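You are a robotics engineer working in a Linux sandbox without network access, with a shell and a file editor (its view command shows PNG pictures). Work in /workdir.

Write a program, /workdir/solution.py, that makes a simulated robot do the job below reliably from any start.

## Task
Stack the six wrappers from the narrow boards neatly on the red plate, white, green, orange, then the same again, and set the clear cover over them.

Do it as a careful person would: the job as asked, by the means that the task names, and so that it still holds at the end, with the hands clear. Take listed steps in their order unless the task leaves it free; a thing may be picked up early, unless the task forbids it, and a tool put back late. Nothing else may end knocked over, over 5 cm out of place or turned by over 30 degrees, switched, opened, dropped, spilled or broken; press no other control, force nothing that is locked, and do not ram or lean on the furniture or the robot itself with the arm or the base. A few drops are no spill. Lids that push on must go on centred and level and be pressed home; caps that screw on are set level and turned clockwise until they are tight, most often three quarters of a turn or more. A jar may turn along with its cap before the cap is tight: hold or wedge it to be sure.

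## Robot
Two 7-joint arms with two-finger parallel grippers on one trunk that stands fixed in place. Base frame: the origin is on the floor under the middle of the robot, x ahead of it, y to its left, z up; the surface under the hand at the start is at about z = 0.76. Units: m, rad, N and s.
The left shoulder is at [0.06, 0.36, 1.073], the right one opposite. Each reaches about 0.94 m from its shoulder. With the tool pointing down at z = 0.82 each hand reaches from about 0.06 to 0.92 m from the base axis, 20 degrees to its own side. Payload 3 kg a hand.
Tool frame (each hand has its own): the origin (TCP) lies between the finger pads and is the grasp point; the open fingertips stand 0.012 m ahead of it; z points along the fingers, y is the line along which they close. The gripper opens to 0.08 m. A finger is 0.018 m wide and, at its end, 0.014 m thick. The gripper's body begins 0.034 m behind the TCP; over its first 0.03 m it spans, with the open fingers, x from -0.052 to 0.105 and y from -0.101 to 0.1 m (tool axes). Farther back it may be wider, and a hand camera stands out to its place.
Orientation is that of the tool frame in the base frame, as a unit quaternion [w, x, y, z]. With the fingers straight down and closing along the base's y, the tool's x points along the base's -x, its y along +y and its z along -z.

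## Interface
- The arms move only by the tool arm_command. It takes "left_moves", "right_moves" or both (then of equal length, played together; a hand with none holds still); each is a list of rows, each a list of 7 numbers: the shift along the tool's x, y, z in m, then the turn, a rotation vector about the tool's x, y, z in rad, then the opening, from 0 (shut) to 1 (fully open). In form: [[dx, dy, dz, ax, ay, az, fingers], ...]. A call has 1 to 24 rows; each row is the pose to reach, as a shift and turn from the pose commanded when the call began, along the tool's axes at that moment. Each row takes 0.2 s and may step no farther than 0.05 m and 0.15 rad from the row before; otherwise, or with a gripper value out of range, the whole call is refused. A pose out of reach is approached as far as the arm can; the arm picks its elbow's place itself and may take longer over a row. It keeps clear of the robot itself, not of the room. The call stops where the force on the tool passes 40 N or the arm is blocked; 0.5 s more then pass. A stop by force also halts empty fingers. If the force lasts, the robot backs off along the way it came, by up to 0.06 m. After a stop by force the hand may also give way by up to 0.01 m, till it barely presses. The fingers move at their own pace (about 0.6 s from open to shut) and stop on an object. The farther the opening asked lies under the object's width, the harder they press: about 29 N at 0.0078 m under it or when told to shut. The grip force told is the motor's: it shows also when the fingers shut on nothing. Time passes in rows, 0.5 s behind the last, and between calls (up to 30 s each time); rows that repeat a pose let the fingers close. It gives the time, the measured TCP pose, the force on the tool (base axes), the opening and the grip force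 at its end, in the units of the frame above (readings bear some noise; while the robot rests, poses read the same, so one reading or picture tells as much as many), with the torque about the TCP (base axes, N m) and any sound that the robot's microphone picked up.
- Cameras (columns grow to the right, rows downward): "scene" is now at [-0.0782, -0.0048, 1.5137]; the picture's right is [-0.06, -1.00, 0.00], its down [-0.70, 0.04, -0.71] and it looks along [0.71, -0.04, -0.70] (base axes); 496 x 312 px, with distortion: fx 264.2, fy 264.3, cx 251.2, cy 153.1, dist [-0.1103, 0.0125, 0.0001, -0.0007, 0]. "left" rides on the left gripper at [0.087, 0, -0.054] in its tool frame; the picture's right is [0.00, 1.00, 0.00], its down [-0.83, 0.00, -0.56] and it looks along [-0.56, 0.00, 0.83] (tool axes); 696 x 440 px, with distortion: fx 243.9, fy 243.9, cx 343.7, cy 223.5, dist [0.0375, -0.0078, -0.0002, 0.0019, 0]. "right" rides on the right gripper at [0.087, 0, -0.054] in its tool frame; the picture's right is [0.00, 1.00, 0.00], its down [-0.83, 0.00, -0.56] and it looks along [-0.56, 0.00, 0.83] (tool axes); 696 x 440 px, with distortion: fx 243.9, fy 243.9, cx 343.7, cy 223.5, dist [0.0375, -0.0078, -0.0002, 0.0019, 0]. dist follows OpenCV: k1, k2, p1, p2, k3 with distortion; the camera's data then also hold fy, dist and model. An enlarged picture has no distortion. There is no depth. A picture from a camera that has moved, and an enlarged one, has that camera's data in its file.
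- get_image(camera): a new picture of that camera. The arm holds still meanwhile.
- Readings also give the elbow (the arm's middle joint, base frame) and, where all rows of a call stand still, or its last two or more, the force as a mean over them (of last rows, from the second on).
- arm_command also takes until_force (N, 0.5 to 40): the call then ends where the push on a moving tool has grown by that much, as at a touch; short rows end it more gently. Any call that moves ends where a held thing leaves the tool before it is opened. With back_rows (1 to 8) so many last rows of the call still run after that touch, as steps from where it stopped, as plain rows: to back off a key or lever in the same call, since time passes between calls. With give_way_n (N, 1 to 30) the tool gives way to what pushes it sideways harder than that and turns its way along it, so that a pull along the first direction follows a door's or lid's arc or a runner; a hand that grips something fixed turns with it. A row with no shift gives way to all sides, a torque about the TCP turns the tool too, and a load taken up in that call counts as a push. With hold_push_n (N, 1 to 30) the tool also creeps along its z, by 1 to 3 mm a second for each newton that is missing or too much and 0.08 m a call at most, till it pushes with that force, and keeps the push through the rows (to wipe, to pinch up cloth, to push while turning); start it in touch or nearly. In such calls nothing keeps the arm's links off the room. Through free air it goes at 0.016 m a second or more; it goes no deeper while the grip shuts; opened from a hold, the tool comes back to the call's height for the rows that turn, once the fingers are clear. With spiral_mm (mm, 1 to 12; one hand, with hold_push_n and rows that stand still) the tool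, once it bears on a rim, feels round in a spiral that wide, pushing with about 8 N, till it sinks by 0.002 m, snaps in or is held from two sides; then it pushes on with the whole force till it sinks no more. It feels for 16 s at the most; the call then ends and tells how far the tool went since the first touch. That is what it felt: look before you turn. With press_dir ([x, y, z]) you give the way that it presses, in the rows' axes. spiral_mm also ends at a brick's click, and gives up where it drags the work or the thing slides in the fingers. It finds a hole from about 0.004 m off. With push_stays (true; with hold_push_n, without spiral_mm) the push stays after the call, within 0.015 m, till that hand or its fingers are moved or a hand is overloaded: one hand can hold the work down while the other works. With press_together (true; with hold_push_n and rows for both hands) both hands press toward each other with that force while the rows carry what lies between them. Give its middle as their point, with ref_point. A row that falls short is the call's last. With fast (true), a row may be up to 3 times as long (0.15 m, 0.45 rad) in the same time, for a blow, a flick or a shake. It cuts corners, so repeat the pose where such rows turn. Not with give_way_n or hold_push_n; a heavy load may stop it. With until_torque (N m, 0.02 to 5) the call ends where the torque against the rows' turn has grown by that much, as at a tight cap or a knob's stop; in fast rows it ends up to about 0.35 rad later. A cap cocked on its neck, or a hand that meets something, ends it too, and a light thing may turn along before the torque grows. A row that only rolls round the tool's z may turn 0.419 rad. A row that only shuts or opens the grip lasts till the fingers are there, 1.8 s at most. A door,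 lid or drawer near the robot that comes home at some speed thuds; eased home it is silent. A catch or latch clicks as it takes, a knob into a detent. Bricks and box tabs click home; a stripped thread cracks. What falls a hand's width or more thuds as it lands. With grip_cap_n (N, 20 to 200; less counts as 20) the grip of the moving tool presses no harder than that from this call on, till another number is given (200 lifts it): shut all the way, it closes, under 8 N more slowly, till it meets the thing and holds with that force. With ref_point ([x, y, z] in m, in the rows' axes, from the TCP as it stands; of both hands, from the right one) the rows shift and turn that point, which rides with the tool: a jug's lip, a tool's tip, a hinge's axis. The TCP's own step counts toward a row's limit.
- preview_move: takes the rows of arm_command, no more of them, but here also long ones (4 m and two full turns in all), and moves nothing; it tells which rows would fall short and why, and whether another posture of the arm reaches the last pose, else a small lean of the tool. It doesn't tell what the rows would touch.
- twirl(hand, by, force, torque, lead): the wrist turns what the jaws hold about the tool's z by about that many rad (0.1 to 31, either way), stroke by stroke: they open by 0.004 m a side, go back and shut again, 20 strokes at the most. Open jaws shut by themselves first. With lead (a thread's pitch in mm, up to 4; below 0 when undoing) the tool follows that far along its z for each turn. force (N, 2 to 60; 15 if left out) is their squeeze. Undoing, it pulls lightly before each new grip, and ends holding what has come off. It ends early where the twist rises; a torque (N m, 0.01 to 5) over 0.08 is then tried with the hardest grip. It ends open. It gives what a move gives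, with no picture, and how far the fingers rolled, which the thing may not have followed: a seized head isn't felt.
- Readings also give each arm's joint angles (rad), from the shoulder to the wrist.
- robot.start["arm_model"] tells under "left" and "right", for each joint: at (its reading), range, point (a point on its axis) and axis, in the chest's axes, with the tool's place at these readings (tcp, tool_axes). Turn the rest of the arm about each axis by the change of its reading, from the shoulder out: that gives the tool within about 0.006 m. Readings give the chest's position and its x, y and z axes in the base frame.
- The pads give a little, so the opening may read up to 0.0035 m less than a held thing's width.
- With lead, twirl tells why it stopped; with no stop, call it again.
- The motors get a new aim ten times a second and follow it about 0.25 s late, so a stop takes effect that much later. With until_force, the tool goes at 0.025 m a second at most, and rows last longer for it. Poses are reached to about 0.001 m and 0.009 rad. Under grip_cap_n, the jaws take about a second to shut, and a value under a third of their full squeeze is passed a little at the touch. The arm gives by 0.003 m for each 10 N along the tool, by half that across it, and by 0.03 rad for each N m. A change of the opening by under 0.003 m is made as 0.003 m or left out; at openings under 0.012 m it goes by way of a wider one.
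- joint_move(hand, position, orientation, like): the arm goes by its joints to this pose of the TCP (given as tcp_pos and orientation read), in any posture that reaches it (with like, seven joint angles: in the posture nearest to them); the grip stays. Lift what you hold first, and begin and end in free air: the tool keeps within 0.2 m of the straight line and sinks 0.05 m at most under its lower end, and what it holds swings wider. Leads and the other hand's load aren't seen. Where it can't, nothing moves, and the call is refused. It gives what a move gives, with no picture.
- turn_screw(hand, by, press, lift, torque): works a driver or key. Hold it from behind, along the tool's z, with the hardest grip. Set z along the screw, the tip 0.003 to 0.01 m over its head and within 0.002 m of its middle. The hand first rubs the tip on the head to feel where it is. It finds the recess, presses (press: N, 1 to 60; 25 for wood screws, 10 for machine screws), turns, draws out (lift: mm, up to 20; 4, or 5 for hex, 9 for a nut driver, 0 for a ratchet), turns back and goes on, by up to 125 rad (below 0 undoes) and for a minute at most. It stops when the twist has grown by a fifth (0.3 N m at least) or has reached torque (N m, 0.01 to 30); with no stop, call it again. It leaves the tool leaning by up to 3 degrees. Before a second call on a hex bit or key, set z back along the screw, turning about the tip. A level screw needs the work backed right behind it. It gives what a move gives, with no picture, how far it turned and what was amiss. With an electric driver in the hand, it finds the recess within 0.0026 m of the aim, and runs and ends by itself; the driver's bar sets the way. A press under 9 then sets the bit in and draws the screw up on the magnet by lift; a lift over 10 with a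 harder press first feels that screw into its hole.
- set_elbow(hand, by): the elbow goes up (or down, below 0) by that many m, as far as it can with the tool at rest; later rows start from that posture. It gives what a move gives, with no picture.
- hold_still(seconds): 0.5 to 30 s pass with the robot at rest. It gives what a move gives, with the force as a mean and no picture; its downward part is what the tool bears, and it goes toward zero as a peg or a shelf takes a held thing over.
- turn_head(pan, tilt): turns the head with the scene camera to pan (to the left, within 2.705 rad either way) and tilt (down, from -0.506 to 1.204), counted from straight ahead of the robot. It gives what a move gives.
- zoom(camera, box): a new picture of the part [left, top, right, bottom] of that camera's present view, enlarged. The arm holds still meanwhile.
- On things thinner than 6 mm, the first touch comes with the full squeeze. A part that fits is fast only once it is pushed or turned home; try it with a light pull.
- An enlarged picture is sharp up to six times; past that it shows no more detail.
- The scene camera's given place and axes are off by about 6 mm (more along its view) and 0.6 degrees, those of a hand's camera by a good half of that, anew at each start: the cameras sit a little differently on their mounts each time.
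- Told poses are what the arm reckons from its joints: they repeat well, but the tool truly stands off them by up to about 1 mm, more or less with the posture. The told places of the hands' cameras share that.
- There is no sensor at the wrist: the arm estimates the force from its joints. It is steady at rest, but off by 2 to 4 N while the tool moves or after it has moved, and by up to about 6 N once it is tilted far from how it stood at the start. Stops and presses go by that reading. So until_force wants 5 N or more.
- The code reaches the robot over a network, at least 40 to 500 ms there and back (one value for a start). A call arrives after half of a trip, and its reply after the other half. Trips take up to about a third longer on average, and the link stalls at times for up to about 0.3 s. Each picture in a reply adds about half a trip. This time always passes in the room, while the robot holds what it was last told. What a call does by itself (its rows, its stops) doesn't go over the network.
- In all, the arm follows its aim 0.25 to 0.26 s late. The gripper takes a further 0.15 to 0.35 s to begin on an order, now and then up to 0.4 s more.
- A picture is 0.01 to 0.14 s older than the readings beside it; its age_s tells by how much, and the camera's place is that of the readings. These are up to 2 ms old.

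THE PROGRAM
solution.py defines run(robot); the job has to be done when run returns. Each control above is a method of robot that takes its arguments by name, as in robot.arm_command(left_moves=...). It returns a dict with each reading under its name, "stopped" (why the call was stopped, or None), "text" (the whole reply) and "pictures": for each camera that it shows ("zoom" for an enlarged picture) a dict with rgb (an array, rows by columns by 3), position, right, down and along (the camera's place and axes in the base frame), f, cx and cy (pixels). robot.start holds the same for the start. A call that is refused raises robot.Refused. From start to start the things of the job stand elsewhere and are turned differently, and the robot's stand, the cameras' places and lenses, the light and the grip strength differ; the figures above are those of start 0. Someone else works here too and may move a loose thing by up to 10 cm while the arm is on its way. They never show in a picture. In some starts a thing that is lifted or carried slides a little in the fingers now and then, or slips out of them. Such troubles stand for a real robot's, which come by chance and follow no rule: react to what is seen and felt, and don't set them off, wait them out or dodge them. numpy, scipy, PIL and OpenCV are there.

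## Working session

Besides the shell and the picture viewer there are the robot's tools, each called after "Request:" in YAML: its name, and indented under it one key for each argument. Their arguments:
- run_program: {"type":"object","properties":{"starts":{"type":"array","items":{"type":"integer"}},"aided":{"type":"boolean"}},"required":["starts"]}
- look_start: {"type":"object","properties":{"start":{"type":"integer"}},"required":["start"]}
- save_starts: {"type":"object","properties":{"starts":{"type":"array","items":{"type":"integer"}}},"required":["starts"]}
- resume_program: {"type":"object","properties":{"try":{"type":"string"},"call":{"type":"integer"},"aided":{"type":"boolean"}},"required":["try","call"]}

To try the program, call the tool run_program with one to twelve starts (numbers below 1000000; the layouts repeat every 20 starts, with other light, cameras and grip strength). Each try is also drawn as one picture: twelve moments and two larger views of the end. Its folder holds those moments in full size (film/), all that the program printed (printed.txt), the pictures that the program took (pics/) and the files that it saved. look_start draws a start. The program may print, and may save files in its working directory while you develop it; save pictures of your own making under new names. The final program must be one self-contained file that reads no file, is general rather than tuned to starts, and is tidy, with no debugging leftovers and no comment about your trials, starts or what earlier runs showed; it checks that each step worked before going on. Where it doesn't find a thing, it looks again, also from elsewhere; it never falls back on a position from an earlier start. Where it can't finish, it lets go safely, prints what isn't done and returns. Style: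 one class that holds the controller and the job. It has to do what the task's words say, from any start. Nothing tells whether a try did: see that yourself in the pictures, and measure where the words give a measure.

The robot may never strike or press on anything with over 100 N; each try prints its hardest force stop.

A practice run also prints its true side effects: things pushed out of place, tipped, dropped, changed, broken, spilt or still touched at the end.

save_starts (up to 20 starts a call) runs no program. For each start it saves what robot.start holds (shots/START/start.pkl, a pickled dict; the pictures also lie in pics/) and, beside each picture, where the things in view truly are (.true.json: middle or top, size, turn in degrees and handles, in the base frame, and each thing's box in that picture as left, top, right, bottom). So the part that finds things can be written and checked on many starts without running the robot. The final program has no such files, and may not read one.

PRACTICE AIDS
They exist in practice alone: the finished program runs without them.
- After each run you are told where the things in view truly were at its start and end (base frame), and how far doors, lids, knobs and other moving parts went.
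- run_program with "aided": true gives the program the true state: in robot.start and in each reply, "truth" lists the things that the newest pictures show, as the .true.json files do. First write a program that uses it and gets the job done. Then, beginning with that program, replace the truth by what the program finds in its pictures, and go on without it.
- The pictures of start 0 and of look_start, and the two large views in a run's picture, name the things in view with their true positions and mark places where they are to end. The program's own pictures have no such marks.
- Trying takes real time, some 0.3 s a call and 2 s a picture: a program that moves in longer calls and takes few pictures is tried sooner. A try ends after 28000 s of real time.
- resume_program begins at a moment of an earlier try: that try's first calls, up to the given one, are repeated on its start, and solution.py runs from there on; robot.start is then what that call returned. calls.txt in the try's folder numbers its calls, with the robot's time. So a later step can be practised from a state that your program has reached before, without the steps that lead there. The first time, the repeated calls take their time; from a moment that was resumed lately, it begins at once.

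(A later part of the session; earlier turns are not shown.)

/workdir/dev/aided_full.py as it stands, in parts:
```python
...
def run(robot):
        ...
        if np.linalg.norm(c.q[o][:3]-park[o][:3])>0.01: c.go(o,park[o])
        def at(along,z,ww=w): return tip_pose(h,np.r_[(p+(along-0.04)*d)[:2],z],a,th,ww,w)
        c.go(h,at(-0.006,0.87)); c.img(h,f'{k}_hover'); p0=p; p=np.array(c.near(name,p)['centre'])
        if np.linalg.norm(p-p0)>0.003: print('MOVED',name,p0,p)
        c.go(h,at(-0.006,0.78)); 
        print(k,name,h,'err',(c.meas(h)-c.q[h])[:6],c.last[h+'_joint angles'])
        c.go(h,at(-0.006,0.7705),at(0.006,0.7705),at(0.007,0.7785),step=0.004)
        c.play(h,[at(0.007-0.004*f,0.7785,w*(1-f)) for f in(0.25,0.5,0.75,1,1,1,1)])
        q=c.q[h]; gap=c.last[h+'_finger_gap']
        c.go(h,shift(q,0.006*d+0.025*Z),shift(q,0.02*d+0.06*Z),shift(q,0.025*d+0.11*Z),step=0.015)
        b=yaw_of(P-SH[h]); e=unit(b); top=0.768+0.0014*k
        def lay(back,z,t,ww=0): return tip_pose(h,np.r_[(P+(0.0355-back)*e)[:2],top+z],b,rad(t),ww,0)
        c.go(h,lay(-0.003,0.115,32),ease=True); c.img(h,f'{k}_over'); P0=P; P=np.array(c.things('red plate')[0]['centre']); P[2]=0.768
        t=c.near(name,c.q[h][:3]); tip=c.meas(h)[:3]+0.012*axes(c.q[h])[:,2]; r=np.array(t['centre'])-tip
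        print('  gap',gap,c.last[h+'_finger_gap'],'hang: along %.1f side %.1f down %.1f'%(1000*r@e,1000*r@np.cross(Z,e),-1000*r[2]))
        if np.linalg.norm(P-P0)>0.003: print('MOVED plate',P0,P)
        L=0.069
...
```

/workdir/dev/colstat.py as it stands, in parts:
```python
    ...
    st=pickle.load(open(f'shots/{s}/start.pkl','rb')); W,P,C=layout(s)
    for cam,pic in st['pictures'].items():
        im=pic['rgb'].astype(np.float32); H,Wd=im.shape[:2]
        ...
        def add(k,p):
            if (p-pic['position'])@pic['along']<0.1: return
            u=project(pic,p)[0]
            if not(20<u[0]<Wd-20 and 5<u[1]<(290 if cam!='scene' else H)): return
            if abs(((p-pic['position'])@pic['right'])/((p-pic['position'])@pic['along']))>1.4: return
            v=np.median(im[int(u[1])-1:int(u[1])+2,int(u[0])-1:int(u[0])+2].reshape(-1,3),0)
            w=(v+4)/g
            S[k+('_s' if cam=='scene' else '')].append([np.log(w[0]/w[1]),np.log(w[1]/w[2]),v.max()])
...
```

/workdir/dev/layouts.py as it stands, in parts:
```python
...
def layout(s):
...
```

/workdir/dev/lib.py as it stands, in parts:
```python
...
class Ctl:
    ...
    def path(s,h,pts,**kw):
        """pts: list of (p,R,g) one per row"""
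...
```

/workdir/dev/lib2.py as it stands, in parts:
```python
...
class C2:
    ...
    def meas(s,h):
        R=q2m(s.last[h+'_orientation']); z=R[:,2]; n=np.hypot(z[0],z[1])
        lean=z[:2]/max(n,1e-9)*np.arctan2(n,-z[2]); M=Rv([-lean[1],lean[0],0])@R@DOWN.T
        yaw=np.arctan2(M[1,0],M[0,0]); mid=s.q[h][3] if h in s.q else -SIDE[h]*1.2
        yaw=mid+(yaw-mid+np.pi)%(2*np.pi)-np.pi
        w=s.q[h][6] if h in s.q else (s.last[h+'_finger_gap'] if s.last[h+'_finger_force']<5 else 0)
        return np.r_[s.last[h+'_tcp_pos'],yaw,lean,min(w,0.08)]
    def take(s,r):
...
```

View /tmp/m.png

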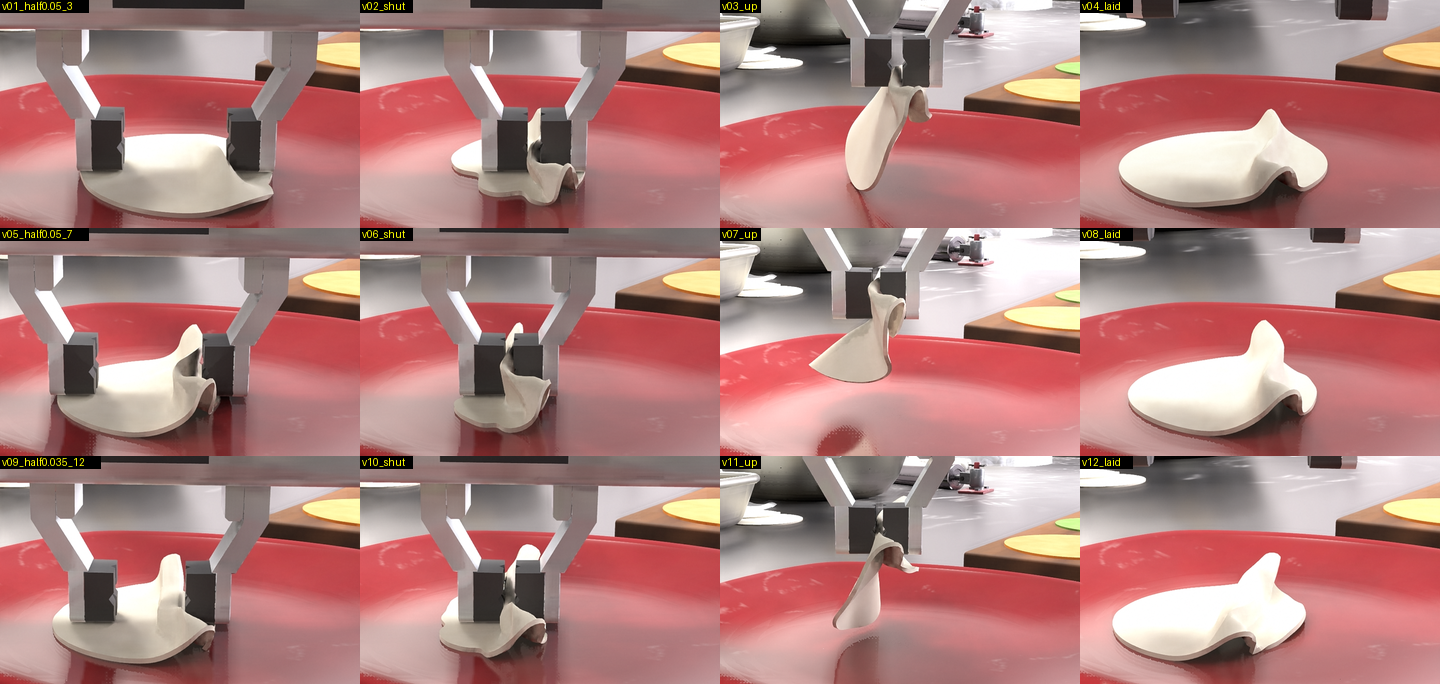

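```bash
cd /workdir; cat > main.py <<'EOF'
"""Stack six dough wrappers on the red plate and set the clear cover over them.

A wrapper is taken by the edge that overhangs its board, carried hanging, and
rolled down onto the stack from its far edge. Wrappers cling to each other and
keep a crease, so they are never dragged on the stack or pinched from above.

An arm's pose is [x, y, z, yaw, lean_x, lean_y, opening]: the TCP, the turn
about the vertical, the way and angle by which the fingers lean from straight
down, and the gap between them.
"""
from types import SimpleNamespace

import cv2
import numpy as np
from scipy.optimize import least_squares
from scipy.spatial.transform import Rotation

ORDER = ("white", "green", "orange") * 2

# The things, in metres.
TABLE = 0.76
BOARD_TOP, BOARD_WIDTH = TABLE + 0.02, 0.07
PLATE_FLOOR, PLATE_RIM, PLATE_RADIUS = TABLE + 0.008, TABLE + 0.019, 0.101
WRAPPER_RADIUS, WRAPPER_THICKNESS = 0.04, 0.0014
COVER_RADIUS, KNOB_RADIUS, KNOB_TOP = 0.057, 0.012, TABLE + 0.056
COVER_RISE = 0.009  # how much higher the cover stands on the plate than on the table

# The robot.
UP = np.array([0.0, 0.0, 1.0])
SIDE = {"left": 1, "right": -1}
SHOULDER = {hand: np.array([0.06, 0.36 * side, 1.073]) for hand, side in SIDE.items()}
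CAMERA = np.array([0.087, 0.0, -0.054])
FULL_OPENING, FINGERTIP = 0.08, 0.012

# The way of working.
GRIP_LEAN, GRIP_OPENING = np.radians(32), 0.03
KNOB_LEAN, KNOB_OPENING = np.radians(42), 0.06
CARRY_HEIGHT = TABLE + 0.135
# Fingertip while a wrapper is rolled down: behind its far edge, above its bed, lean in degrees.
ROLL = ((0.0015, 0.077, 32), (0.0085, 0.069, 32), (0.0205, 0.060, 32), (0.0325, 0.051, 31),
        (0.0425, 0.041, 29), (0.0505, 0.030, 27), (0.0575, 0.021, 24), (0.0625, 0.012, 22))


class WrapperJob:
    """Controls both arms and does the job; a step that cannot be done raises RuntimeError."""

    def __init__(self, robot):
        self.robot = robot
        self.reading = robot.start
        self.pose = {hand: np.r_[np.zeros(6), robot.start[hand + "_finger_gap"]] for hand in SIDE}
        self.pose = {hand: self.measured(hand) for hand in SIDE}
        self.mount = {camera: np.zeros(6) for camera in (*SIDE, "scene")}
        self.wrappers = []
        self.plate = self.knob = self.stack = None
        self.stacked = 0

    # ------------------------------------------------------------------ geometry

    @staticmethod
    def unit(angle):
        return np.stack([np.cos(angle), np.sin(angle), np.zeros_like(angle)], -1)

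    @staticmethod
    def at(point, height):
        return np.array([point[0], point[1], height])

    @staticmethod
    def apart(a, b):
        return np.hypot(a[0] - b[0], a[1] - b[1])

    @staticmethod
    def bearing(hand, point):
        return np.arctan2(point[1] - SHOULDER[hand][1], point[0] - SHOULDER[hand][0])

    @staticmethod
    def axes(pose):
        turn = Rotation.from_rotvec([pose[5], -pose[4], 0]) * Rotation.from_rotvec(pose[3] * UP)
        return turn.as_matrix() @ np.diag([-1.0, 1.0, -1.0])

    @staticmethod
    def shifted(pose, shift=0.0, opening=None):
        return np.r_[pose[:3] + shift, pose[3:6], pose[6] if opening is None else opening]

    def leaning(self, point, heading, turn, lean, opening, anchor=(0, 0, 0)):
        """The pose that leans towards heading and has its anchor (tool axes) at the point."""
        pose = np.r_[point, heading + turn, lean * self.unit(heading)[:2], opening]
        return self.shifted(pose, -self.axes(pose) @ anchor)

    def edge_pose(self, hand, tip, heading, lean, opening):
        """One finger above the other, the inner tip of the lower one at tip."""
        anchor = (0, -SIDE[hand] * opening / 2, FINGERTIP)
        return self.leaning(tip, heading, -SIDE[hand] * np.pi / 2, lean, opening, anchor)

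    def knob_pose(self, hand, point, opening, anchor=(0, 0, 0.003)):
        """Fingers side by side, the camera on top; by default the middle of the pads at the point."""
        heading = self.bearing(hand, point)
        return self.leaning(point, heading, -SIDE[hand] * np.pi, KNOB_LEAN, opening, anchor)

    def stretch(self, hand, pose):
        """The distance from shoulder to wrist that the pose needs; the arm spans 0.72 m."""
        along = self.axes(pose)[:, 2]
        span = pose[:3] - 0.207 * along - SHOULDER[hand]
        return np.hypot(span @ along, np.linalg.norm(np.cross(span, along)) - 0.088)

    # -------------------------------------------------------------------- motion

    def measured(self, hand):
        """The measured pose, with the commanded opening."""
        turn = Rotation.from_quat(np.roll(self.reading[hand + "_orientation"], -1)).as_matrix()
        along = turn[:, 2]
        lean = along[:2] / np.sinc(np.arccos(min(1.0, -along[2])) / np.pi)
        camera_side = Rotation.from_rotvec([-lean[1], lean[0], 0]).apply(turn[:, 0])
        yaw, known = np.arctan2(-camera_side[1], -camera_side[0]), self.pose[hand]
        yaw += 2 * np.pi * np.round((known[3] - yaw) / (2 * np.pi))
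        return np.r_[self.reading[hand + "_tcp_pos"], yaw, lean, known[6]]

    def gap(self, hand):
        return self.reading[hand + "_finger_gap"]

    def rows(self, hand, poses):
        start = self.pose[hand]
        back = self.axes(start).T
        return [[*(back @ (pose[:3] - start[:3])).tolist(),
                 *Rotation.from_matrix(back @ self.axes(pose)).as_rotvec().tolist(),
                 float(np.clip(pose[6] / FULL_OPENING, 0, 1))] for pose in poses]

    def move(self, hand, *way, step=0.04, ease=False, **options):
        """Go through the poses; tells whether the last one was reached."""
        poses, last = [], self.pose[hand]
        for pose in way:
            change = pose - last
            turn = abs(change[3]) + np.hypot(*change[4:6])
            count = max(np.linalg.norm(change[:3]) / step, turn / 0.13, 1)
            share = np.linspace(0, 1, int(np.ceil(count * (1.5 if ease else 1))) + 1)[1:]
            poses += [last + change * s for s in (share ** 2 * (3 - 2 * share) if ease else share)]
            last = pose
        for first in range(0, len(poses), 24):
            part = poses[first:first + 24]
            options[hand + "_moves"] = self.rows(hand, part)
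            self.reading = self.robot.arm_command(**options)
            self.pose[hand] = part[-1]
            error = self.measured(hand) - part[-1]
            short = np.linalg.norm(error[:3]) > 0.004 or np.linalg.norm(error[3:6]) > 0.03
            if self.reading["stopped"] or short:
                self.pose[hand] = self.measured(hand)
                return False
        return True

    def set_fingers(self, hand, opening):
        self.move(hand, *[self.shifted(self.pose[hand], opening=opening)] * 4)

    def travel(self, hand, goal):
        """Bring an empty hand to a pose in free air, rising first and sinking last."""
        for _ in range(3):
            here = self.pose[hand]
            height = max(here[2], goal[2], TABLE + 0.11)
            if self.move(hand, self.shifted(here, (height - here[2]) * UP),
                         self.shifted(goal, (height - goal[2]) * UP), goal, goal):
                return
        raise RuntimeError(f"the {hand} arm does not get to {np.round(goal[:3], 2)}")

    def park(self, hand):
        place = np.array([0.58, 0.58 * SIDE[hand], 1.02])
        goal = self.leaning(place, 0.0, -SIDE[hand] * 1.2, 0.0, FULL_OPENING)
        if np.linalg.norm(self.pose[hand] - goal) > 0.02:
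            self.travel(hand, goal)

    def make_room_for(self, hand):
        self.park("left" if hand == "right" else "right")

    # -------------------------------------------------------------------- vision

    def look(self, camera):
        picture = self.robot.get_image(camera=camera)["pictures"][camera]
        return self.view_of(picture, camera)

    def view_of(self, picture, camera):
        """A picture with its colour cast taken out, the fingers blanked and the camera's true place."""
        rgb = cv2.GaussianBlur(picture["rgb"].astype(np.float32) + 4, (0, 0), 0.6)
        level = rgb.mean(2)
        tint = rgb / level[..., None]
        grey = (np.ptp(tint, axis=2) < 0.3) & (level > 40) & (level < 200)
        if grey.any():
            rgb /= np.median(tint[grey], 0)
        frame = np.stack([picture["right"], picture["down"], picture["along"]], 1)
        mount = self.mount[camera]
        view = SimpleNamespace(picture=picture, rgb=rgb, origin=picture["position"] + frame @ mount[:3],
                               frame=frame @ Rotation.from_rotvec(mount[3:]).as_matrix())
        if camera in SIDE:
            pose, hidden = self.measured(camera), np.zeros(level.shape, np.uint8)
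            sections = ((0.015, -0.003, 0.017), (-0.008, -0.003, 0.019), (-0.04, 0.008, 0.036))
            for side in (1, -1):
                rings = [[(x, side * (self.gap(camera) / 2 + y), z) for x in (-0.013, 0.013) for y in span]
                         for z, *span in sections]
                for corners in (rings[0] + rings[1], rings[1] + rings[2]):
                    pixels = self.project(view, pose[:3] + np.array(corners) @ self.axes(pose).T)
                    cv2.fillConvexPoly(hidden, cv2.convexHull(pixels.astype(np.int32)), 1)
            rgb[hidden > 0] = np.nan
        return view

    @staticmethod
    def project(view, points):
        picture, local = view.picture, (points - view.origin) @ view.frame
        k1, k2, p1, p2, k3 = picture["dist"]
        x, y = (local[..., axis] / np.maximum(local[..., 2], 1e-3) for axis in (0, 1))
        r2 = x * x + y * y
        gain = 1 + r2 * (k1 + r2 * (k2 + r2 * k3))
        column = picture["cx"] + picture["f"] * (x * gain + 2 * p1 * x * y + p2 * (r2 + 2 * x * x))
        row = picture["cy"] + picture["fy"] * (y * gain + 2 * p2 * x * y + p1 * (r2 + 2 * y * y))
        return np.where((r2 < 5)[..., None], np.stack([column, row], -1), -9).astype(np.float32)

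    def colours(self, view, points):
        """Log ratios red/green and green/blue, and the brightness, at the points; NaN where unseen."""
        rgb = cv2.remap(view.rgb, self.project(view, points), None, cv2.INTER_LINEAR,
                        borderValue=(np.nan,) * 3)
        return np.stack([np.log(rgb[..., 0] / rgb[..., 1]), np.log(rgb[..., 1] / rgb[..., 2]),
                         rgb.max(-1)], -1)

    @staticmethod
    def likeness(colours, name):
        """Above zero where the colour is the named one, below zero where it is not."""
        red, yellow, bright = np.moveaxis(colours, -1, 0)
        return np.min({
            "white": (0.15 - np.hypot(red, yellow - 0.04), (bright - 125) / 400),
            "green": (-red - 0.12, yellow - 0.3),
            "orange": (yellow - 0.46, red - 0.05, 0.7 - red),
            "brown": (red - 0.13, 0.55 - red, yellow - 0.1, 0.46 - yellow),
            "red": (red - 0.5, 0.35 - yellow),
            "blue": (-red - yellow - 0.5, (bright - 40) / 100),
        }[name], 0)

    def top_view(self, view, centre, half, cell=0.002):
        """A level grid of points round the centre, and their colours."""
        ticks = np.arange(-half, half, cell)
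        points = centre + np.stack(np.broadcast_arrays(ticks[:, None], ticks, 0.0), -1)
        return points, self.colours(view, points)

    def spots(self, view, name, centre, half, inner, outer, least):
        """Places, best first, that have the colour between the inner radii and lack it between the outer."""
        cell = 0.002 if half < 0.3 else 0.003
        points, colours = self.top_view(view, centre, half + outer[1], cell)
        votes = np.nan_to_num(np.sign(self.likeness(colours, name))).astype(np.float32)
        reach = int(outer[1] / cell)
        radius = cell * np.hypot(*np.mgrid[-reach:reach + 1, -reach:reach + 1])
        rings = [(radius >= low) & (radius <= high) for low, high in (inner, outer)]
        score = cv2.filter2D(votes, -1, (rings[0] / rings[0].sum() - rings[1] / rings[1].sum()) / 2)
        found = []
        while score.max() > least and len(found) < 8:
            found.append(points[np.unravel_index(score.argmax(), score.shape)])
            score[np.linalg.norm(points - found[-1], axis=-1) < outer[1]] = 0
        return found

    def outline(self, view, centre, radii, margin, angles=np.radians(np.arange(0, 360, 4))):
        """Where rays about the centre first leave the region with a margin above zero; and the colours beyond."""
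        rays = self.unit(angles)
        colours = self.colours(view, centre + radii[:, None] * rays[:, None])
        values = margin(colours)
        first = (~(values > 0)).argmax(1)
        beyond = colours[np.arange(len(rays)), np.minimum(first + 6, len(radii) - 1)]
        keep = np.flatnonzero((first > 0) & np.isfinite(beyond[:, 0]))
        last_in, first_out = values[keep, first[keep] - 1], values[keep, first[keep]]
        reach = radii[first[keep]] + (radii[1] - radii[0]) * first_out / (last_in - first_out)
        good = np.isfinite(reach)
        return (centre + reach[:, None] * rays[keep])[good], beyond[keep][good]

    @staticmethod
    def fit_round(points, centre, radius, least, slack=0.01, squarish=False):
        """The circle or rounded square near the given one that at least so many points lie on, or None."""
        def misfit(x):
            dx, dy = (points[:, :2] - x[:2]).T
            angle = 4 * np.arctan2(dy, dx)
            bulge = x[3] * np.cos(angle) + x[4] * np.sin(angle) if squarish else 0
            return np.r_[np.hypot(dx, dy) - x[2] - bulge, (x[2] - radius) * 0.001 / slack]

        if len(points) < least:
            return None
        x = np.r_[centre[:2], radius, np.zeros(2 * squarish)]
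        tolerance = 0.003 if squarish else 0.0015
        for scale in (3 * tolerance, tolerance / 2):
            x = least_squares(misfit, x, loss="cauchy", f_scale=scale, x_scale=0.001).x
        support = np.sum(abs(misfit(x)[:-1]) < tolerance)
        if support < least or abs(x[2] / radius - 1) > 0.25:
            return None
        return SimpleNamespace(centre=np.r_[x[:2], centre[2]], radius=x[2], support=support)

    def wrapper_outline(self, view, colour, centre, **where):
        radii = np.arange(0.015, 0.062, 0.0005)
        return self.outline(view, centre, radii, lambda seen: self.likeness(seen, colour), **where)

    def find_wrappers(self, view, colour, near, half):
        """The wrappers of that colour that lie on a board, with the way into the board and their overhang."""
        found, near = [], self.at(near, BOARD_TOP + WRAPPER_THICKNESS / 2)
        for spot in self.spots(view, colour, near, half, (0, 0.034), (0.046, 0.054), 0.4):
            points, beyond = self.wrapper_outline(view, colour, spot)
            wrapper = self.fit_round(points[self.likeness(beyond, "brown") > 0], spot, WRAPPER_RADIUS, 28)
            if wrapper is None or abs(wrapper.radius - WRAPPER_RADIUS) > 0.005:
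                continue
            points, colours = self.top_view(view, wrapper.centre, 0.16)
            wood = points[self.likeness(colours, "brown") > 0] - wrapper.centre
            headings = np.radians(np.arange(-70, 71))
            offsets = np.arange(0.015, 0.08, 0.001)
            depths = np.sort(self.unit(headings) @ wood.T, axis=1)
            counts = np.array([np.searchsorted(depth, offsets) for depth in depths])
            far_edge = 2 * counts[:, 4:-4] - counts[:, :-8] - counts[:, 8:]
            heading, offset = np.unravel_index(far_edge.argmax(), far_edge.shape)
            wrapper.colour, wrapper.heading = colour, headings[heading]
            wrapper.overhang = wrapper.radius + offsets[offset + 4] - BOARD_WIDTH
            found.append(wrapper)
        return found

    def find_plate(self, view, near, half):
        radii = np.arange(0.14, 0.07, -0.0005)
        for centre in self.spots(view, "red", self.at(near, PLATE_RIM), half, (0.06, 0.09), (0.112, 0.13), 0.3):
            for _ in range(2):
                points, _ = self.outline(view, centre, radii, lambda seen: -self.likeness(seen, "red"))
                plate = self.fit_round(points, centre, PLATE_RADIUS, 25, slack=0.001, squarish=True)
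                if plate is None:
                    break
                centre = plate.centre
            else:
                return centre
        return None

    def find_stack(self, view, near):
        centre = self.at(near, PLATE_FLOOR + self.stacked * WRAPPER_THICKNESS / 2)
        radii = np.arange(0.015, 0.07, 0.0005)
        points, _ = self.outline(view, centre, radii, lambda seen: -self.likeness(seen, "red"))
        stack = self.fit_round(points, centre, WRAPPER_RADIUS + 0.001, 35)
        return stack and stack.centre

    def find_knob(self, view, near, half):
        found = self.spots(view, "blue", self.at(near, KNOB_TOP - 0.008), half, (0, 0.008), (0.028, 0.036), 0.5)
        return self.at(found[0], KNOB_TOP) if found else None

    def measure_knob(self, view, near):
        """The middle of the knob's top, seen from straight above; its size tells its height."""
        points, _ = self.outline(view, near, np.arange(0.001, 0.025, 0.0003),
                                 lambda seen: self.likeness(seen, "blue"))
        top = self.fit_round(points, near, KNOB_RADIUS, 45)
        return top and view.origin + (top.centre - view.origin) * KNOB_RADIUS / top.radius

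    def vantage_views(self):
        """Views of the work area from ever more places."""
        for hand in SIDE:
            self.park(hand)
        yield from (self.look(camera) for camera in ("scene", *SIDE))
        for ahead, turn in ((0.5, 0.0), (0.65, -1.0), (0.42, -0.5)):
            for hand, across in (("left", 0.15), ("right", -0.2), ("right", -0.5)):
                self.make_room_for(hand)
                place = np.array([ahead, across, 1.05])
                self.travel(hand, self.leaning(place, 0.0, turn * SIDE[hand], 0.0, FULL_OPENING))
                yield self.look(hand)

    def survey(self):
        """Find the plate, the cover and the wrappers that are still to be stacked."""
        middle, wanted = np.array([0.65, -0.2, TABLE]), ORDER[self.stacked:]
        self.wrappers, plate, knob = [], None, None
        for view in self.vantage_views():
            plate = self.find_plate(view, middle, 0.5) if plate is None else plate
            knob = self.find_knob(view, middle, 0.6) if knob is None else knob
            for colour in set(wanted):
                self.wrappers += [new for new in self.find_wrappers(view, colour, middle, 0.7)
                                  if all(self.apart(new.centre, old.centre) > 0.05 for old in self.wrappers)]
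            seen = [wrapper.colour for wrapper in self.wrappers]
            if plate is not None and knob is not None and all(seen.count(c) >= wanted.count(c) for c in wanted):
                break
        if plate is None:
            raise RuntimeError("the red plate is not to be seen")
        self.note_plate(plate)
        self.knob = knob

    def note_plate(self, plate):
        """Keep the plate's place up to date; the stack goes where the plate goes."""
        if plate is None:
            return
        if self.stack is not None and self.apart(plate, self.plate) > 0.008:
            self.stack = self.stack + plate - self.plate
        self.plate = plate

    def calibrate(self, hand):
        """Find how the hand's camera sits on its mount, from several views of the same wrappers."""
        marks = sorted(self.wrappers, key=lambda wrapper: -SIDE[hand] * wrapper.centre[1])[:3]
        middle = np.mean([mark.centre for mark in marks], 0)
        heading, sights = self.bearing(hand, middle), []
        self.make_room_for(hand)
        # Turn and lean of the hand, and how far the camera stands behind and above the wrappers.
        for turn, lean, behind, above in ((0.3, 0.0, 0.07, 0.16), (-0.7, 0.0, 0.09, 0.26),
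                                          (-1.6, 0.5, 0.08, 0.18), (-2.7, 0.5, 0.04, 0.22)):
            turn *= SIDE[hand]
            eye = middle - behind * self.unit(heading + turn) + above * UP
            self.travel(hand, self.leaning(eye, heading, turn, lean, FULL_OPENING, CAMERA))
            view = self.look(hand)
            for index, mark in enumerate(marks):
                for seen in self.find_wrappers(view, mark.colour, mark.centre, 0.02):
                    sights.append((index, view.origin, view.frame, (seen.centre - view.origin) @ view.frame))

        def misfit(x):
            turn, errors = Rotation.from_rotvec(x[3:6]).as_matrix(), [x[:3] / 0.004, x[3:6] / 0.006]
            for index, origin, frame, ray in sights:
                origin, ray = origin + frame @ x[:3], frame @ turn @ ray
                hit = origin + ray * (middle[2] - origin[2]) / ray[2]
                errors.append((hit[:2] - x[6 + 2 * index:8 + 2 * index]) / 0.0005)
            return np.concatenate(errors)

        start = np.r_[np.zeros(6), np.ravel([mark.centre[:2] for mark in marks])]
        fit = least_squares(misfit, start, loss="soft_l1", f_scale=2.0, x_scale=0.001)
        if len(sights) < 7 or np.percentile(abs(fit.fun[6:]), 85) > 3:
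            return False
        self.mount[hand] += fit.x[:6]
        return True

    # ------------------------------------------------------------------ wrappers

    def bed(self):
        """The middle of the surface that the next wrapper is to lie on."""
        return self.at(self.plate if self.stack is None else self.stack,
                       PLATE_FLOOR + self.stacked * WRAPPER_THICKNESS)

    def grip_pose(self, hand, wrapper, heading, under, height):
        """The open hand with its lower fingertip so far under the wrapper's edge."""
        tip = wrapper.centre + (under - wrapper.radius) * self.unit(heading)
        return self.edge_pose(hand, self.at(tip, height), heading, GRIP_LEAN, GRIP_OPENING)

    def roll_poses(self, hand, bed, heading):
        return [self.edge_pose(hand, bed + (WRAPPER_RADIUS - behind) * self.unit(heading) + above * UP,
                               heading, np.radians(lean), 0.0) for behind, above, lean in ROLL]

    def plan_grip(self, wrapper):
        """The cost, hand and heading of the best grip: both places in reach, free table under the hand."""
        options, bed = [], self.bed()
        obstacles = [(self.plate, 0.115)] + [(self.knob, COVER_RADIUS)] * (self.knob is not None)
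        for hand in SIDE:
            at_plate = self.stretch(hand, self.roll_poses(hand, bed, self.bearing(hand, bed))[0])
            for slant in (0.0, 0.2, -0.2, 0.35, -0.35):
                heading = wrapper.heading + slant
                at_board = self.stretch(hand, self.grip_pose(hand, wrapper, heading, 0.0, BOARD_TOP))
                room = min(self.apart(wrapper.centre - behind * self.unit(heading), place) - radius
                           for behind in (0.11, 0.15) for place, radius in obstacles)
                cost = (max(at_board, at_plate, 0.62) + 0.05 * abs(slant) + 0.02 * at_board
                        + 3 * max(0.04 - room, 0))
                options.append((cost, hand, heading))
        return min(options)

    def hover_over(self, colour):
        """Bring the best hand over a wrapper of that colour until it sees it where it expects it."""
        for _ in range(6):
            choices = [wrapper for wrapper in self.wrappers if wrapper.colour == colour]
            if not choices:
                break
            known = min(choices, key=self.plan_grip)
            _, hand, heading = self.plan_grip(known)
            self.make_room_for(hand)
            self.travel(hand, self.grip_pose(hand, known, heading, -0.006, TABLE + 0.11))
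            view = self.look(hand)
            found = self.find_wrappers(view, colour, known.centre, 0.13)
            if not found:
                self.survey()
                continue
            seen = min(found, key=lambda wrapper: self.apart(wrapper.centre, known.centre))
            self.wrappers = [seen if wrapper is known else wrapper for wrapper in self.wrappers]
            _, best, new_heading = self.plan_grip(seen)
            if best == hand and self.apart(seen.centre, known.centre) < 0.02 and abs(new_heading - heading) < 0.25:
                return seen, hand, new_heading
        raise RuntimeError(f"no {colour} wrapper is to be seen on the boards")

    def holds_wrapper(self, hand):
        return self.pose[hand][6] == 0 and self.gap(hand) > WRAPPER_THICKNESS / 2

    def take_wrapper(self, colour):
        """Slip a finger under the overhang, raise the edge, pinch it and peel the wrapper off."""
        for _ in range(4):
            wrapper, hand, heading = self.hover_over(colour)
            inward, low = self.unit(heading), BOARD_TOP - 0.0095
            depth = min(0.006, wrapper.overhang - 0.005)
            beside, under = (self.grip_pose(hand, wrapper, heading, way, low) for way in (-0.006, depth))
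            raised = self.shifted(under, 0.001 * inward + 0.008 * UP)
            if not (self.move(hand, self.shifted(beside, 0.03 * UP), step=0.025)
                    and self.move(hand, beside, beside, under, raised, step=0.005, until_force=12)):
                self.move(hand, self.shifted(self.pose[hand], 0.005 * (UP - 2 * inward)))
                self.survey()
                continue
            self.move(hand, *[self.shifted(raised, -0.004 * share * inward, GRIP_OPENING * (1 - share))
                              for share in (0.25, 0.5, 0.75, 1, 1, 1, 1)])
            shut = self.pose[hand]
            if self.holds_wrapper(hand):
                way = ((0.006, 0.025), (0.02, 0.06), (0.025, CARRY_HEIGHT - BOARD_TOP))
                self.move(hand, *[self.shifted(shut, on * inward + up * UP) for on, up in way], step=0.015)
            if self.holds_wrapper(hand):
                self.wrappers = [other for other in self.wrappers if other is not wrapper]
                return hand, wrapper
            self.set_fingers(hand, GRIP_OPENING)
        raise RuntimeError(f"the {colour} wrapper does not stay in the fingers")

    def find_bed(self, hand):
        """Carry the wrapper over the plate and look for the place to lay it."""
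        for height in (0.0, 0.0, 0.05, 0.0, 0.12, 0.0, 0.0):
            bed = self.bed()
            over = self.roll_poses(hand, bed, self.bearing(hand, bed))[0]
            over = self.shifted(over, (CARRY_HEIGHT + height - over[2]) * UP - 0.02 * self.unit(self.bearing(hand, bed)))
            self.move(hand, over, ease=True)
            if not self.holds_wrapper(hand):
                return None
            view = self.look(hand)
            plate = self.find_plate(view, self.plate, 0.15)
            if plate is None:
                continue
            self.note_plate(plate)
            stack = self.find_stack(view, self.stack) if self.stacked else plate
            if stack is not None:
                self.stack = stack
                if self.apart(stack, bed) < 0.025 and not height:
                    return self.bed()
        raise RuntimeError("the place for the next wrapper is not to be seen")

    def lay_wrapper(self, hand, wrapper):
        """Roll the wrapper down; while it is off the middle, peel it up again and aim anew."""
        aim = np.zeros(3)
        for tolerance in (0.0025, 0.003, 0.004, 0.005, 0.008):
            bed = self.find_bed(hand)
            if bed is None:
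                return False
            heading = self.bearing(hand, bed)
            way = self.roll_poses(hand, bed + aim, heading)
            rolled = self.move(hand, way[0], way[0], step=0.015) and self.move(hand, *way[1:], step=0.008)
            if not self.holds_wrapper(hand):
                return False
            view, top = self.look(hand), bed + WRAPPER_THICKNESS / 2 * UP
            points, _ = self.wrapper_outline(view, wrapper.colour, top,
                                             angles=heading + np.radians(np.arange(-70, 71, 2)))
            lying = self.fit_round(points, top, wrapper.radius, 25, slack=1e-5)
            self.debug("held", view, lying, bed, heading, aim)
            if rolled and lying is not None:
                if self.apart(lying.centre, bed) < tolerance:
                    self.release_wrapper(hand, heading)
                    return True
                aim = aim + self.at(bed - lying.centre, 0.0)
            height = self.pose[hand][2]
            self.move(hand, *[pose for pose in way[::-1] if pose[2] > height], self.shifted(way[0], 0.02 * UP),
                      step=0.008)
        raise RuntimeError(f"the {wrapper.colour} wrapper does not come to lie on the middle of the stack")

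    def release_wrapper(self, hand, heading):
        """Open and draw the lower finger out from under the edge."""
        pose, onward = self.shifted(self.pose[hand], opening=0.02), self.unit(heading)
        way = ((0, 0), (0, 0), (0, 0), (-0.004, 0.003), (-0.008, 0.01), (-0.008, 0.04), (0.03, 0.1))
        self.move(hand, *[self.shifted(pose, on * onward + up * UP) for on, up in way])

    def check_stack(self, hand, wrapper):
        """The wrapper just laid must lie round and open on the middle of the stack."""
        top = self.bed() + WRAPPER_THICKNESS / 2 * UP
        for _ in range(3):
            view = self.look(hand)
            points, _ = self.wrapper_outline(view, wrapper.colour, top)
            lying = self.fit_round(points, top, wrapper.radius, 60)
            self.debug("laid", view, lying, top)
            if lying is not None and self.apart(lying.centre, top) < 0.012:
                self.stacked += 1
                return
            self.move(hand, self.shifted(self.pose[hand], 0.03 * UP))
        raise RuntimeError(f"the {wrapper.colour} wrapper does not lie neatly on the stack")

    def stack_wrapper(self, colour):
        hand, wrapper = self.take_wrapper(colour)
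        if not self.lay_wrapper(hand, wrapper):
            raise RuntimeError(f"the {colour} wrapper slipped out of the fingers")
        self.check_stack(hand, wrapper)

    # --------------------------------------------------------------------- cover

    def debug(self, *what):
        pass

    def hover_over_knob(self, hand):
        """Bring the camera straight over the knob and measure it; False if it is not there."""
        for above in (0.17, 0.135, 0.135, 0.135):
            self.travel(hand, self.knob_pose(hand, self.knob + above * UP, KNOB_OPENING, CAMERA))
            view = self.look(hand)
            spot = self.find_knob(view, self.knob, 0.14)
            if spot is None:
                return False
            knob = self.measure_knob(view, self.at(spot, self.knob[2]))
            self.debug("knob", view, spot, knob)
            steady = knob is not None and self.apart(knob, self.knob) < 0.006
            self.knob = knob if steady else spot
            if steady and above < 0.15:
                return True
        return False

    def holds_cover(self, hand):
        return self.pose[hand][6] == 0 and abs(self.gap(hand) - 2 * KNOB_RADIUS) < 0.005

    def cover_hand(self):
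        places = (self.knob, self.at(self.stack, KNOB_TOP))
        return min(SIDE, key=lambda hand: max(self.stretch(hand, self.knob_pose(hand, place, 0.0))
                                              for place in places))

    def take_cover(self, hand):
        grip = self.knob_pose(hand, self.knob - 0.008 * UP, KNOB_OPENING)
        if not (self.move(hand, self.shifted(grip, 0.025 * UP), step=0.02)
                and self.move(hand, grip, step=0.005, until_force=12)):
            return False
        self.set_fingers(hand, 0.0)
        if self.holds_cover(hand):
            self.move(hand, self.knob_pose(hand, self.at(self.knob, KNOB_TOP + 0.035), 0.0), step=0.015)
        return self.holds_cover(hand)

    def set_cover(self, hand):
        for _ in range(3):
            goal = self.stack
            self.move(hand, self.knob_pose(hand, self.at(goal, KNOB_TOP + 0.035), 0.0), ease=True)
            if not self.holds_cover(hand):
                return
            view = self.look(hand)
            self.note_plate(self.find_plate(view, self.plate, 0.15))
            self.debug("cover over", view, self.plate)
            if self.apart(self.stack, goal) < 0.002:
                break
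        seat = self.knob_pose(hand, self.at(self.stack, KNOB_TOP + COVER_RISE - 0.008), 0.0)
        self.move(hand, self.shifted(seat, 0.02 * UP), step=0.015)
        self.move(hand, self.shifted(seat, -0.006 * UP), step=0.003, until_force=6)
        self.knob = self.at(self.stack, KNOB_TOP + COVER_RISE)

    def cover_stack(self):
        """Take the cover and set it down, until it is seen to stand over the stack."""
        for _ in range(7):
            if self.knob is None:
                break
            hand = self.cover_hand()
            self.make_room_for(hand)
            if not self.hover_over_knob(hand):
                self.survey()
                continue
            if self.apart(self.knob, self.stack) < 0.006:
                return
            if hand == self.cover_hand() and self.take_cover(hand):
                self.set_cover(hand)
            self.set_fingers(hand, KNOB_OPENING)
        raise RuntimeError("the cover does not come to stand over the stack")

    # ----------------------------------------------------------------------- job

    def work(self):
        self.survey()
        for hand in SIDE:
            for _ in range(3):
                if not self.wrappers or self.calibrate(hand):
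                    break
                self.survey()
        for colour in ORDER:
            self.stack_wrapper(colour)
        hand = min(SIDE, key=lambda hand: self.apart(self.pose[hand], self.stack))
        stack = self.find_stack(self.look(hand), self.stack)
        self.stack = self.stack if stack is None else stack
        self.cover_stack()

    def run(self):
        try:
            self.work()
            print("Done: six wrappers are stacked on the plate under the cover.")
        except (RuntimeError, self.robot.Refused) as trouble:
            print(f"Not done: {trouble}. {self.stacked} of {len(ORDER)} wrappers are stacked.")
        for hand in SIDE:
            self.park(hand)


def run(robot):
    WrapperJob(robot).run()
EOF
cat > dev/vis_test.py <<'EOF'
import sys,time; sys.path[:0]=['/workdir','/workdir/dev']
from main import *; from layouts import *
np.set_printoptions(precision=1,suppress=True,linewidth=170)
class R: pass
mid=np.array([0.65,-0.2,0.76]); E={}; miss=[]; t0=time.time()
for s in range(20):
    r=R(); r.start=pickle.load(open(f'/workdir/shots/{s}/start.pkl','rb')); J=WrapperJob(r); W,P,C=layout(s); line=f'{s}:'
    for cam,pic in r.start['pictures'].items():
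        v=J.view_of(pic,cam); k='s' if cam=='scene' else 'h'; n=0
        for col in ORDER[:3]:
            for w in J.find_wrappers(v,col,mid,0.7):
                t=min(W,key=lambda t:J.apart(t[1],w.centre))
                if t[0]!=col or J.apart(t[1],w.centre)>0.03: print('FALSE',s,cam,col,w.centre*1000); continue
                n+=1; E.setdefault('w'+k,[]).append([*(1000*(w.centre-t[1])[:2]),1000*w.radius,np.degrees(w.heading-np.arctan2(t[2][1],t[2][0])),1000*w.overhang,w.support])
        p=J.find_plate(v,mid,0.5); kn=J.find_knob(v,mid,0.6)
        if p is not None: E.setdefault('p'+k,[]).append(1000*(p-P)[:2])
        if kn is not None: E.setdefault('k'+k,[]).append(1000*(kn-C)[:2])
        line+=f' {cam[0]}{n}'+'-P'[p is not None]+'-K'[kn is not None]
    print(line,end=' | ' if s%4<3 else '\n')
for k,v in E.items():
    v=np.array(v); print(k,len(v),'mean',v.mean(0),'sd',v.std(0),'min',v.min(0),'max',v.max(0))
print((time.time()-t0)/60)
EOF
python3 dev/vis_test.py
```

```text
0: s4PK r5P- l3PK | 1: s3PK r6P- l3-K | 2: s2PK r6PK l1PK | 3: s4PK r6PK l3P-
4: s3PK r0PK l3PK | 5: s2PK r6PK l3PK | 6: s4PK r6PK l3PK | 7: s3PK r6PK l3PK
8: s2PK r5P- l2PK | 9: s2PK r5PK l2P- | FALSE 10 scene white [ 504.5 -590.3  780.7]
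10: s1PK r4PK l3PK | 11: s2PK r5PK l3PK
12: s3PK r6PK l4PK | 13: s1PK r6PK l3P- | 14: s3PK r4PK l3-K | 15: s4PK r5PK l3P-
16: s1PK r6PK l3P- | 17: s3PK r6PK l3PK | 18: s4PK r6PK l3P- | 19: s3PK r5PK l3PK
ws 54 mean [ 4.2  2.2 42.8 -0.5 20.8 49.9] sd [9.2 5.7 1.  1.1 2.4 7. ] min [-14.4 -10.   41.2  -4.3  15.4  29. ] max [23.8 15.  44.8  1.7 26.6 60. ]
ps 20 mean [4.6 2.3] sd [8.9 6. ] min [-12.3  -7.7] max [21.3 14.2]
ks 20 mean [0.5 1.5] sd [12.   6.8] min [-23.  -9.] max [23. 15.]
wh 161 mean [-0.6 -0.7 41.3 -0.2 18.  56. ] sd [3.  4.4 1.3 0.8 2.3 8.6] min [ -9.  -13.   38.9  -2.9   7.3  31. ] max [ 9.6 14.3 44.8  2.  23.8 85. ]
ph 38 mean [-2.6  2.3] sd [5.6 5.5] min [-17.1 -10.9] max [ 6.5 18.5]
kh 31 mean [-7.9 -4. ] sd [5.5 6.2] min [-20. -18.] max [5. 8.]
0.5195042212804158
```

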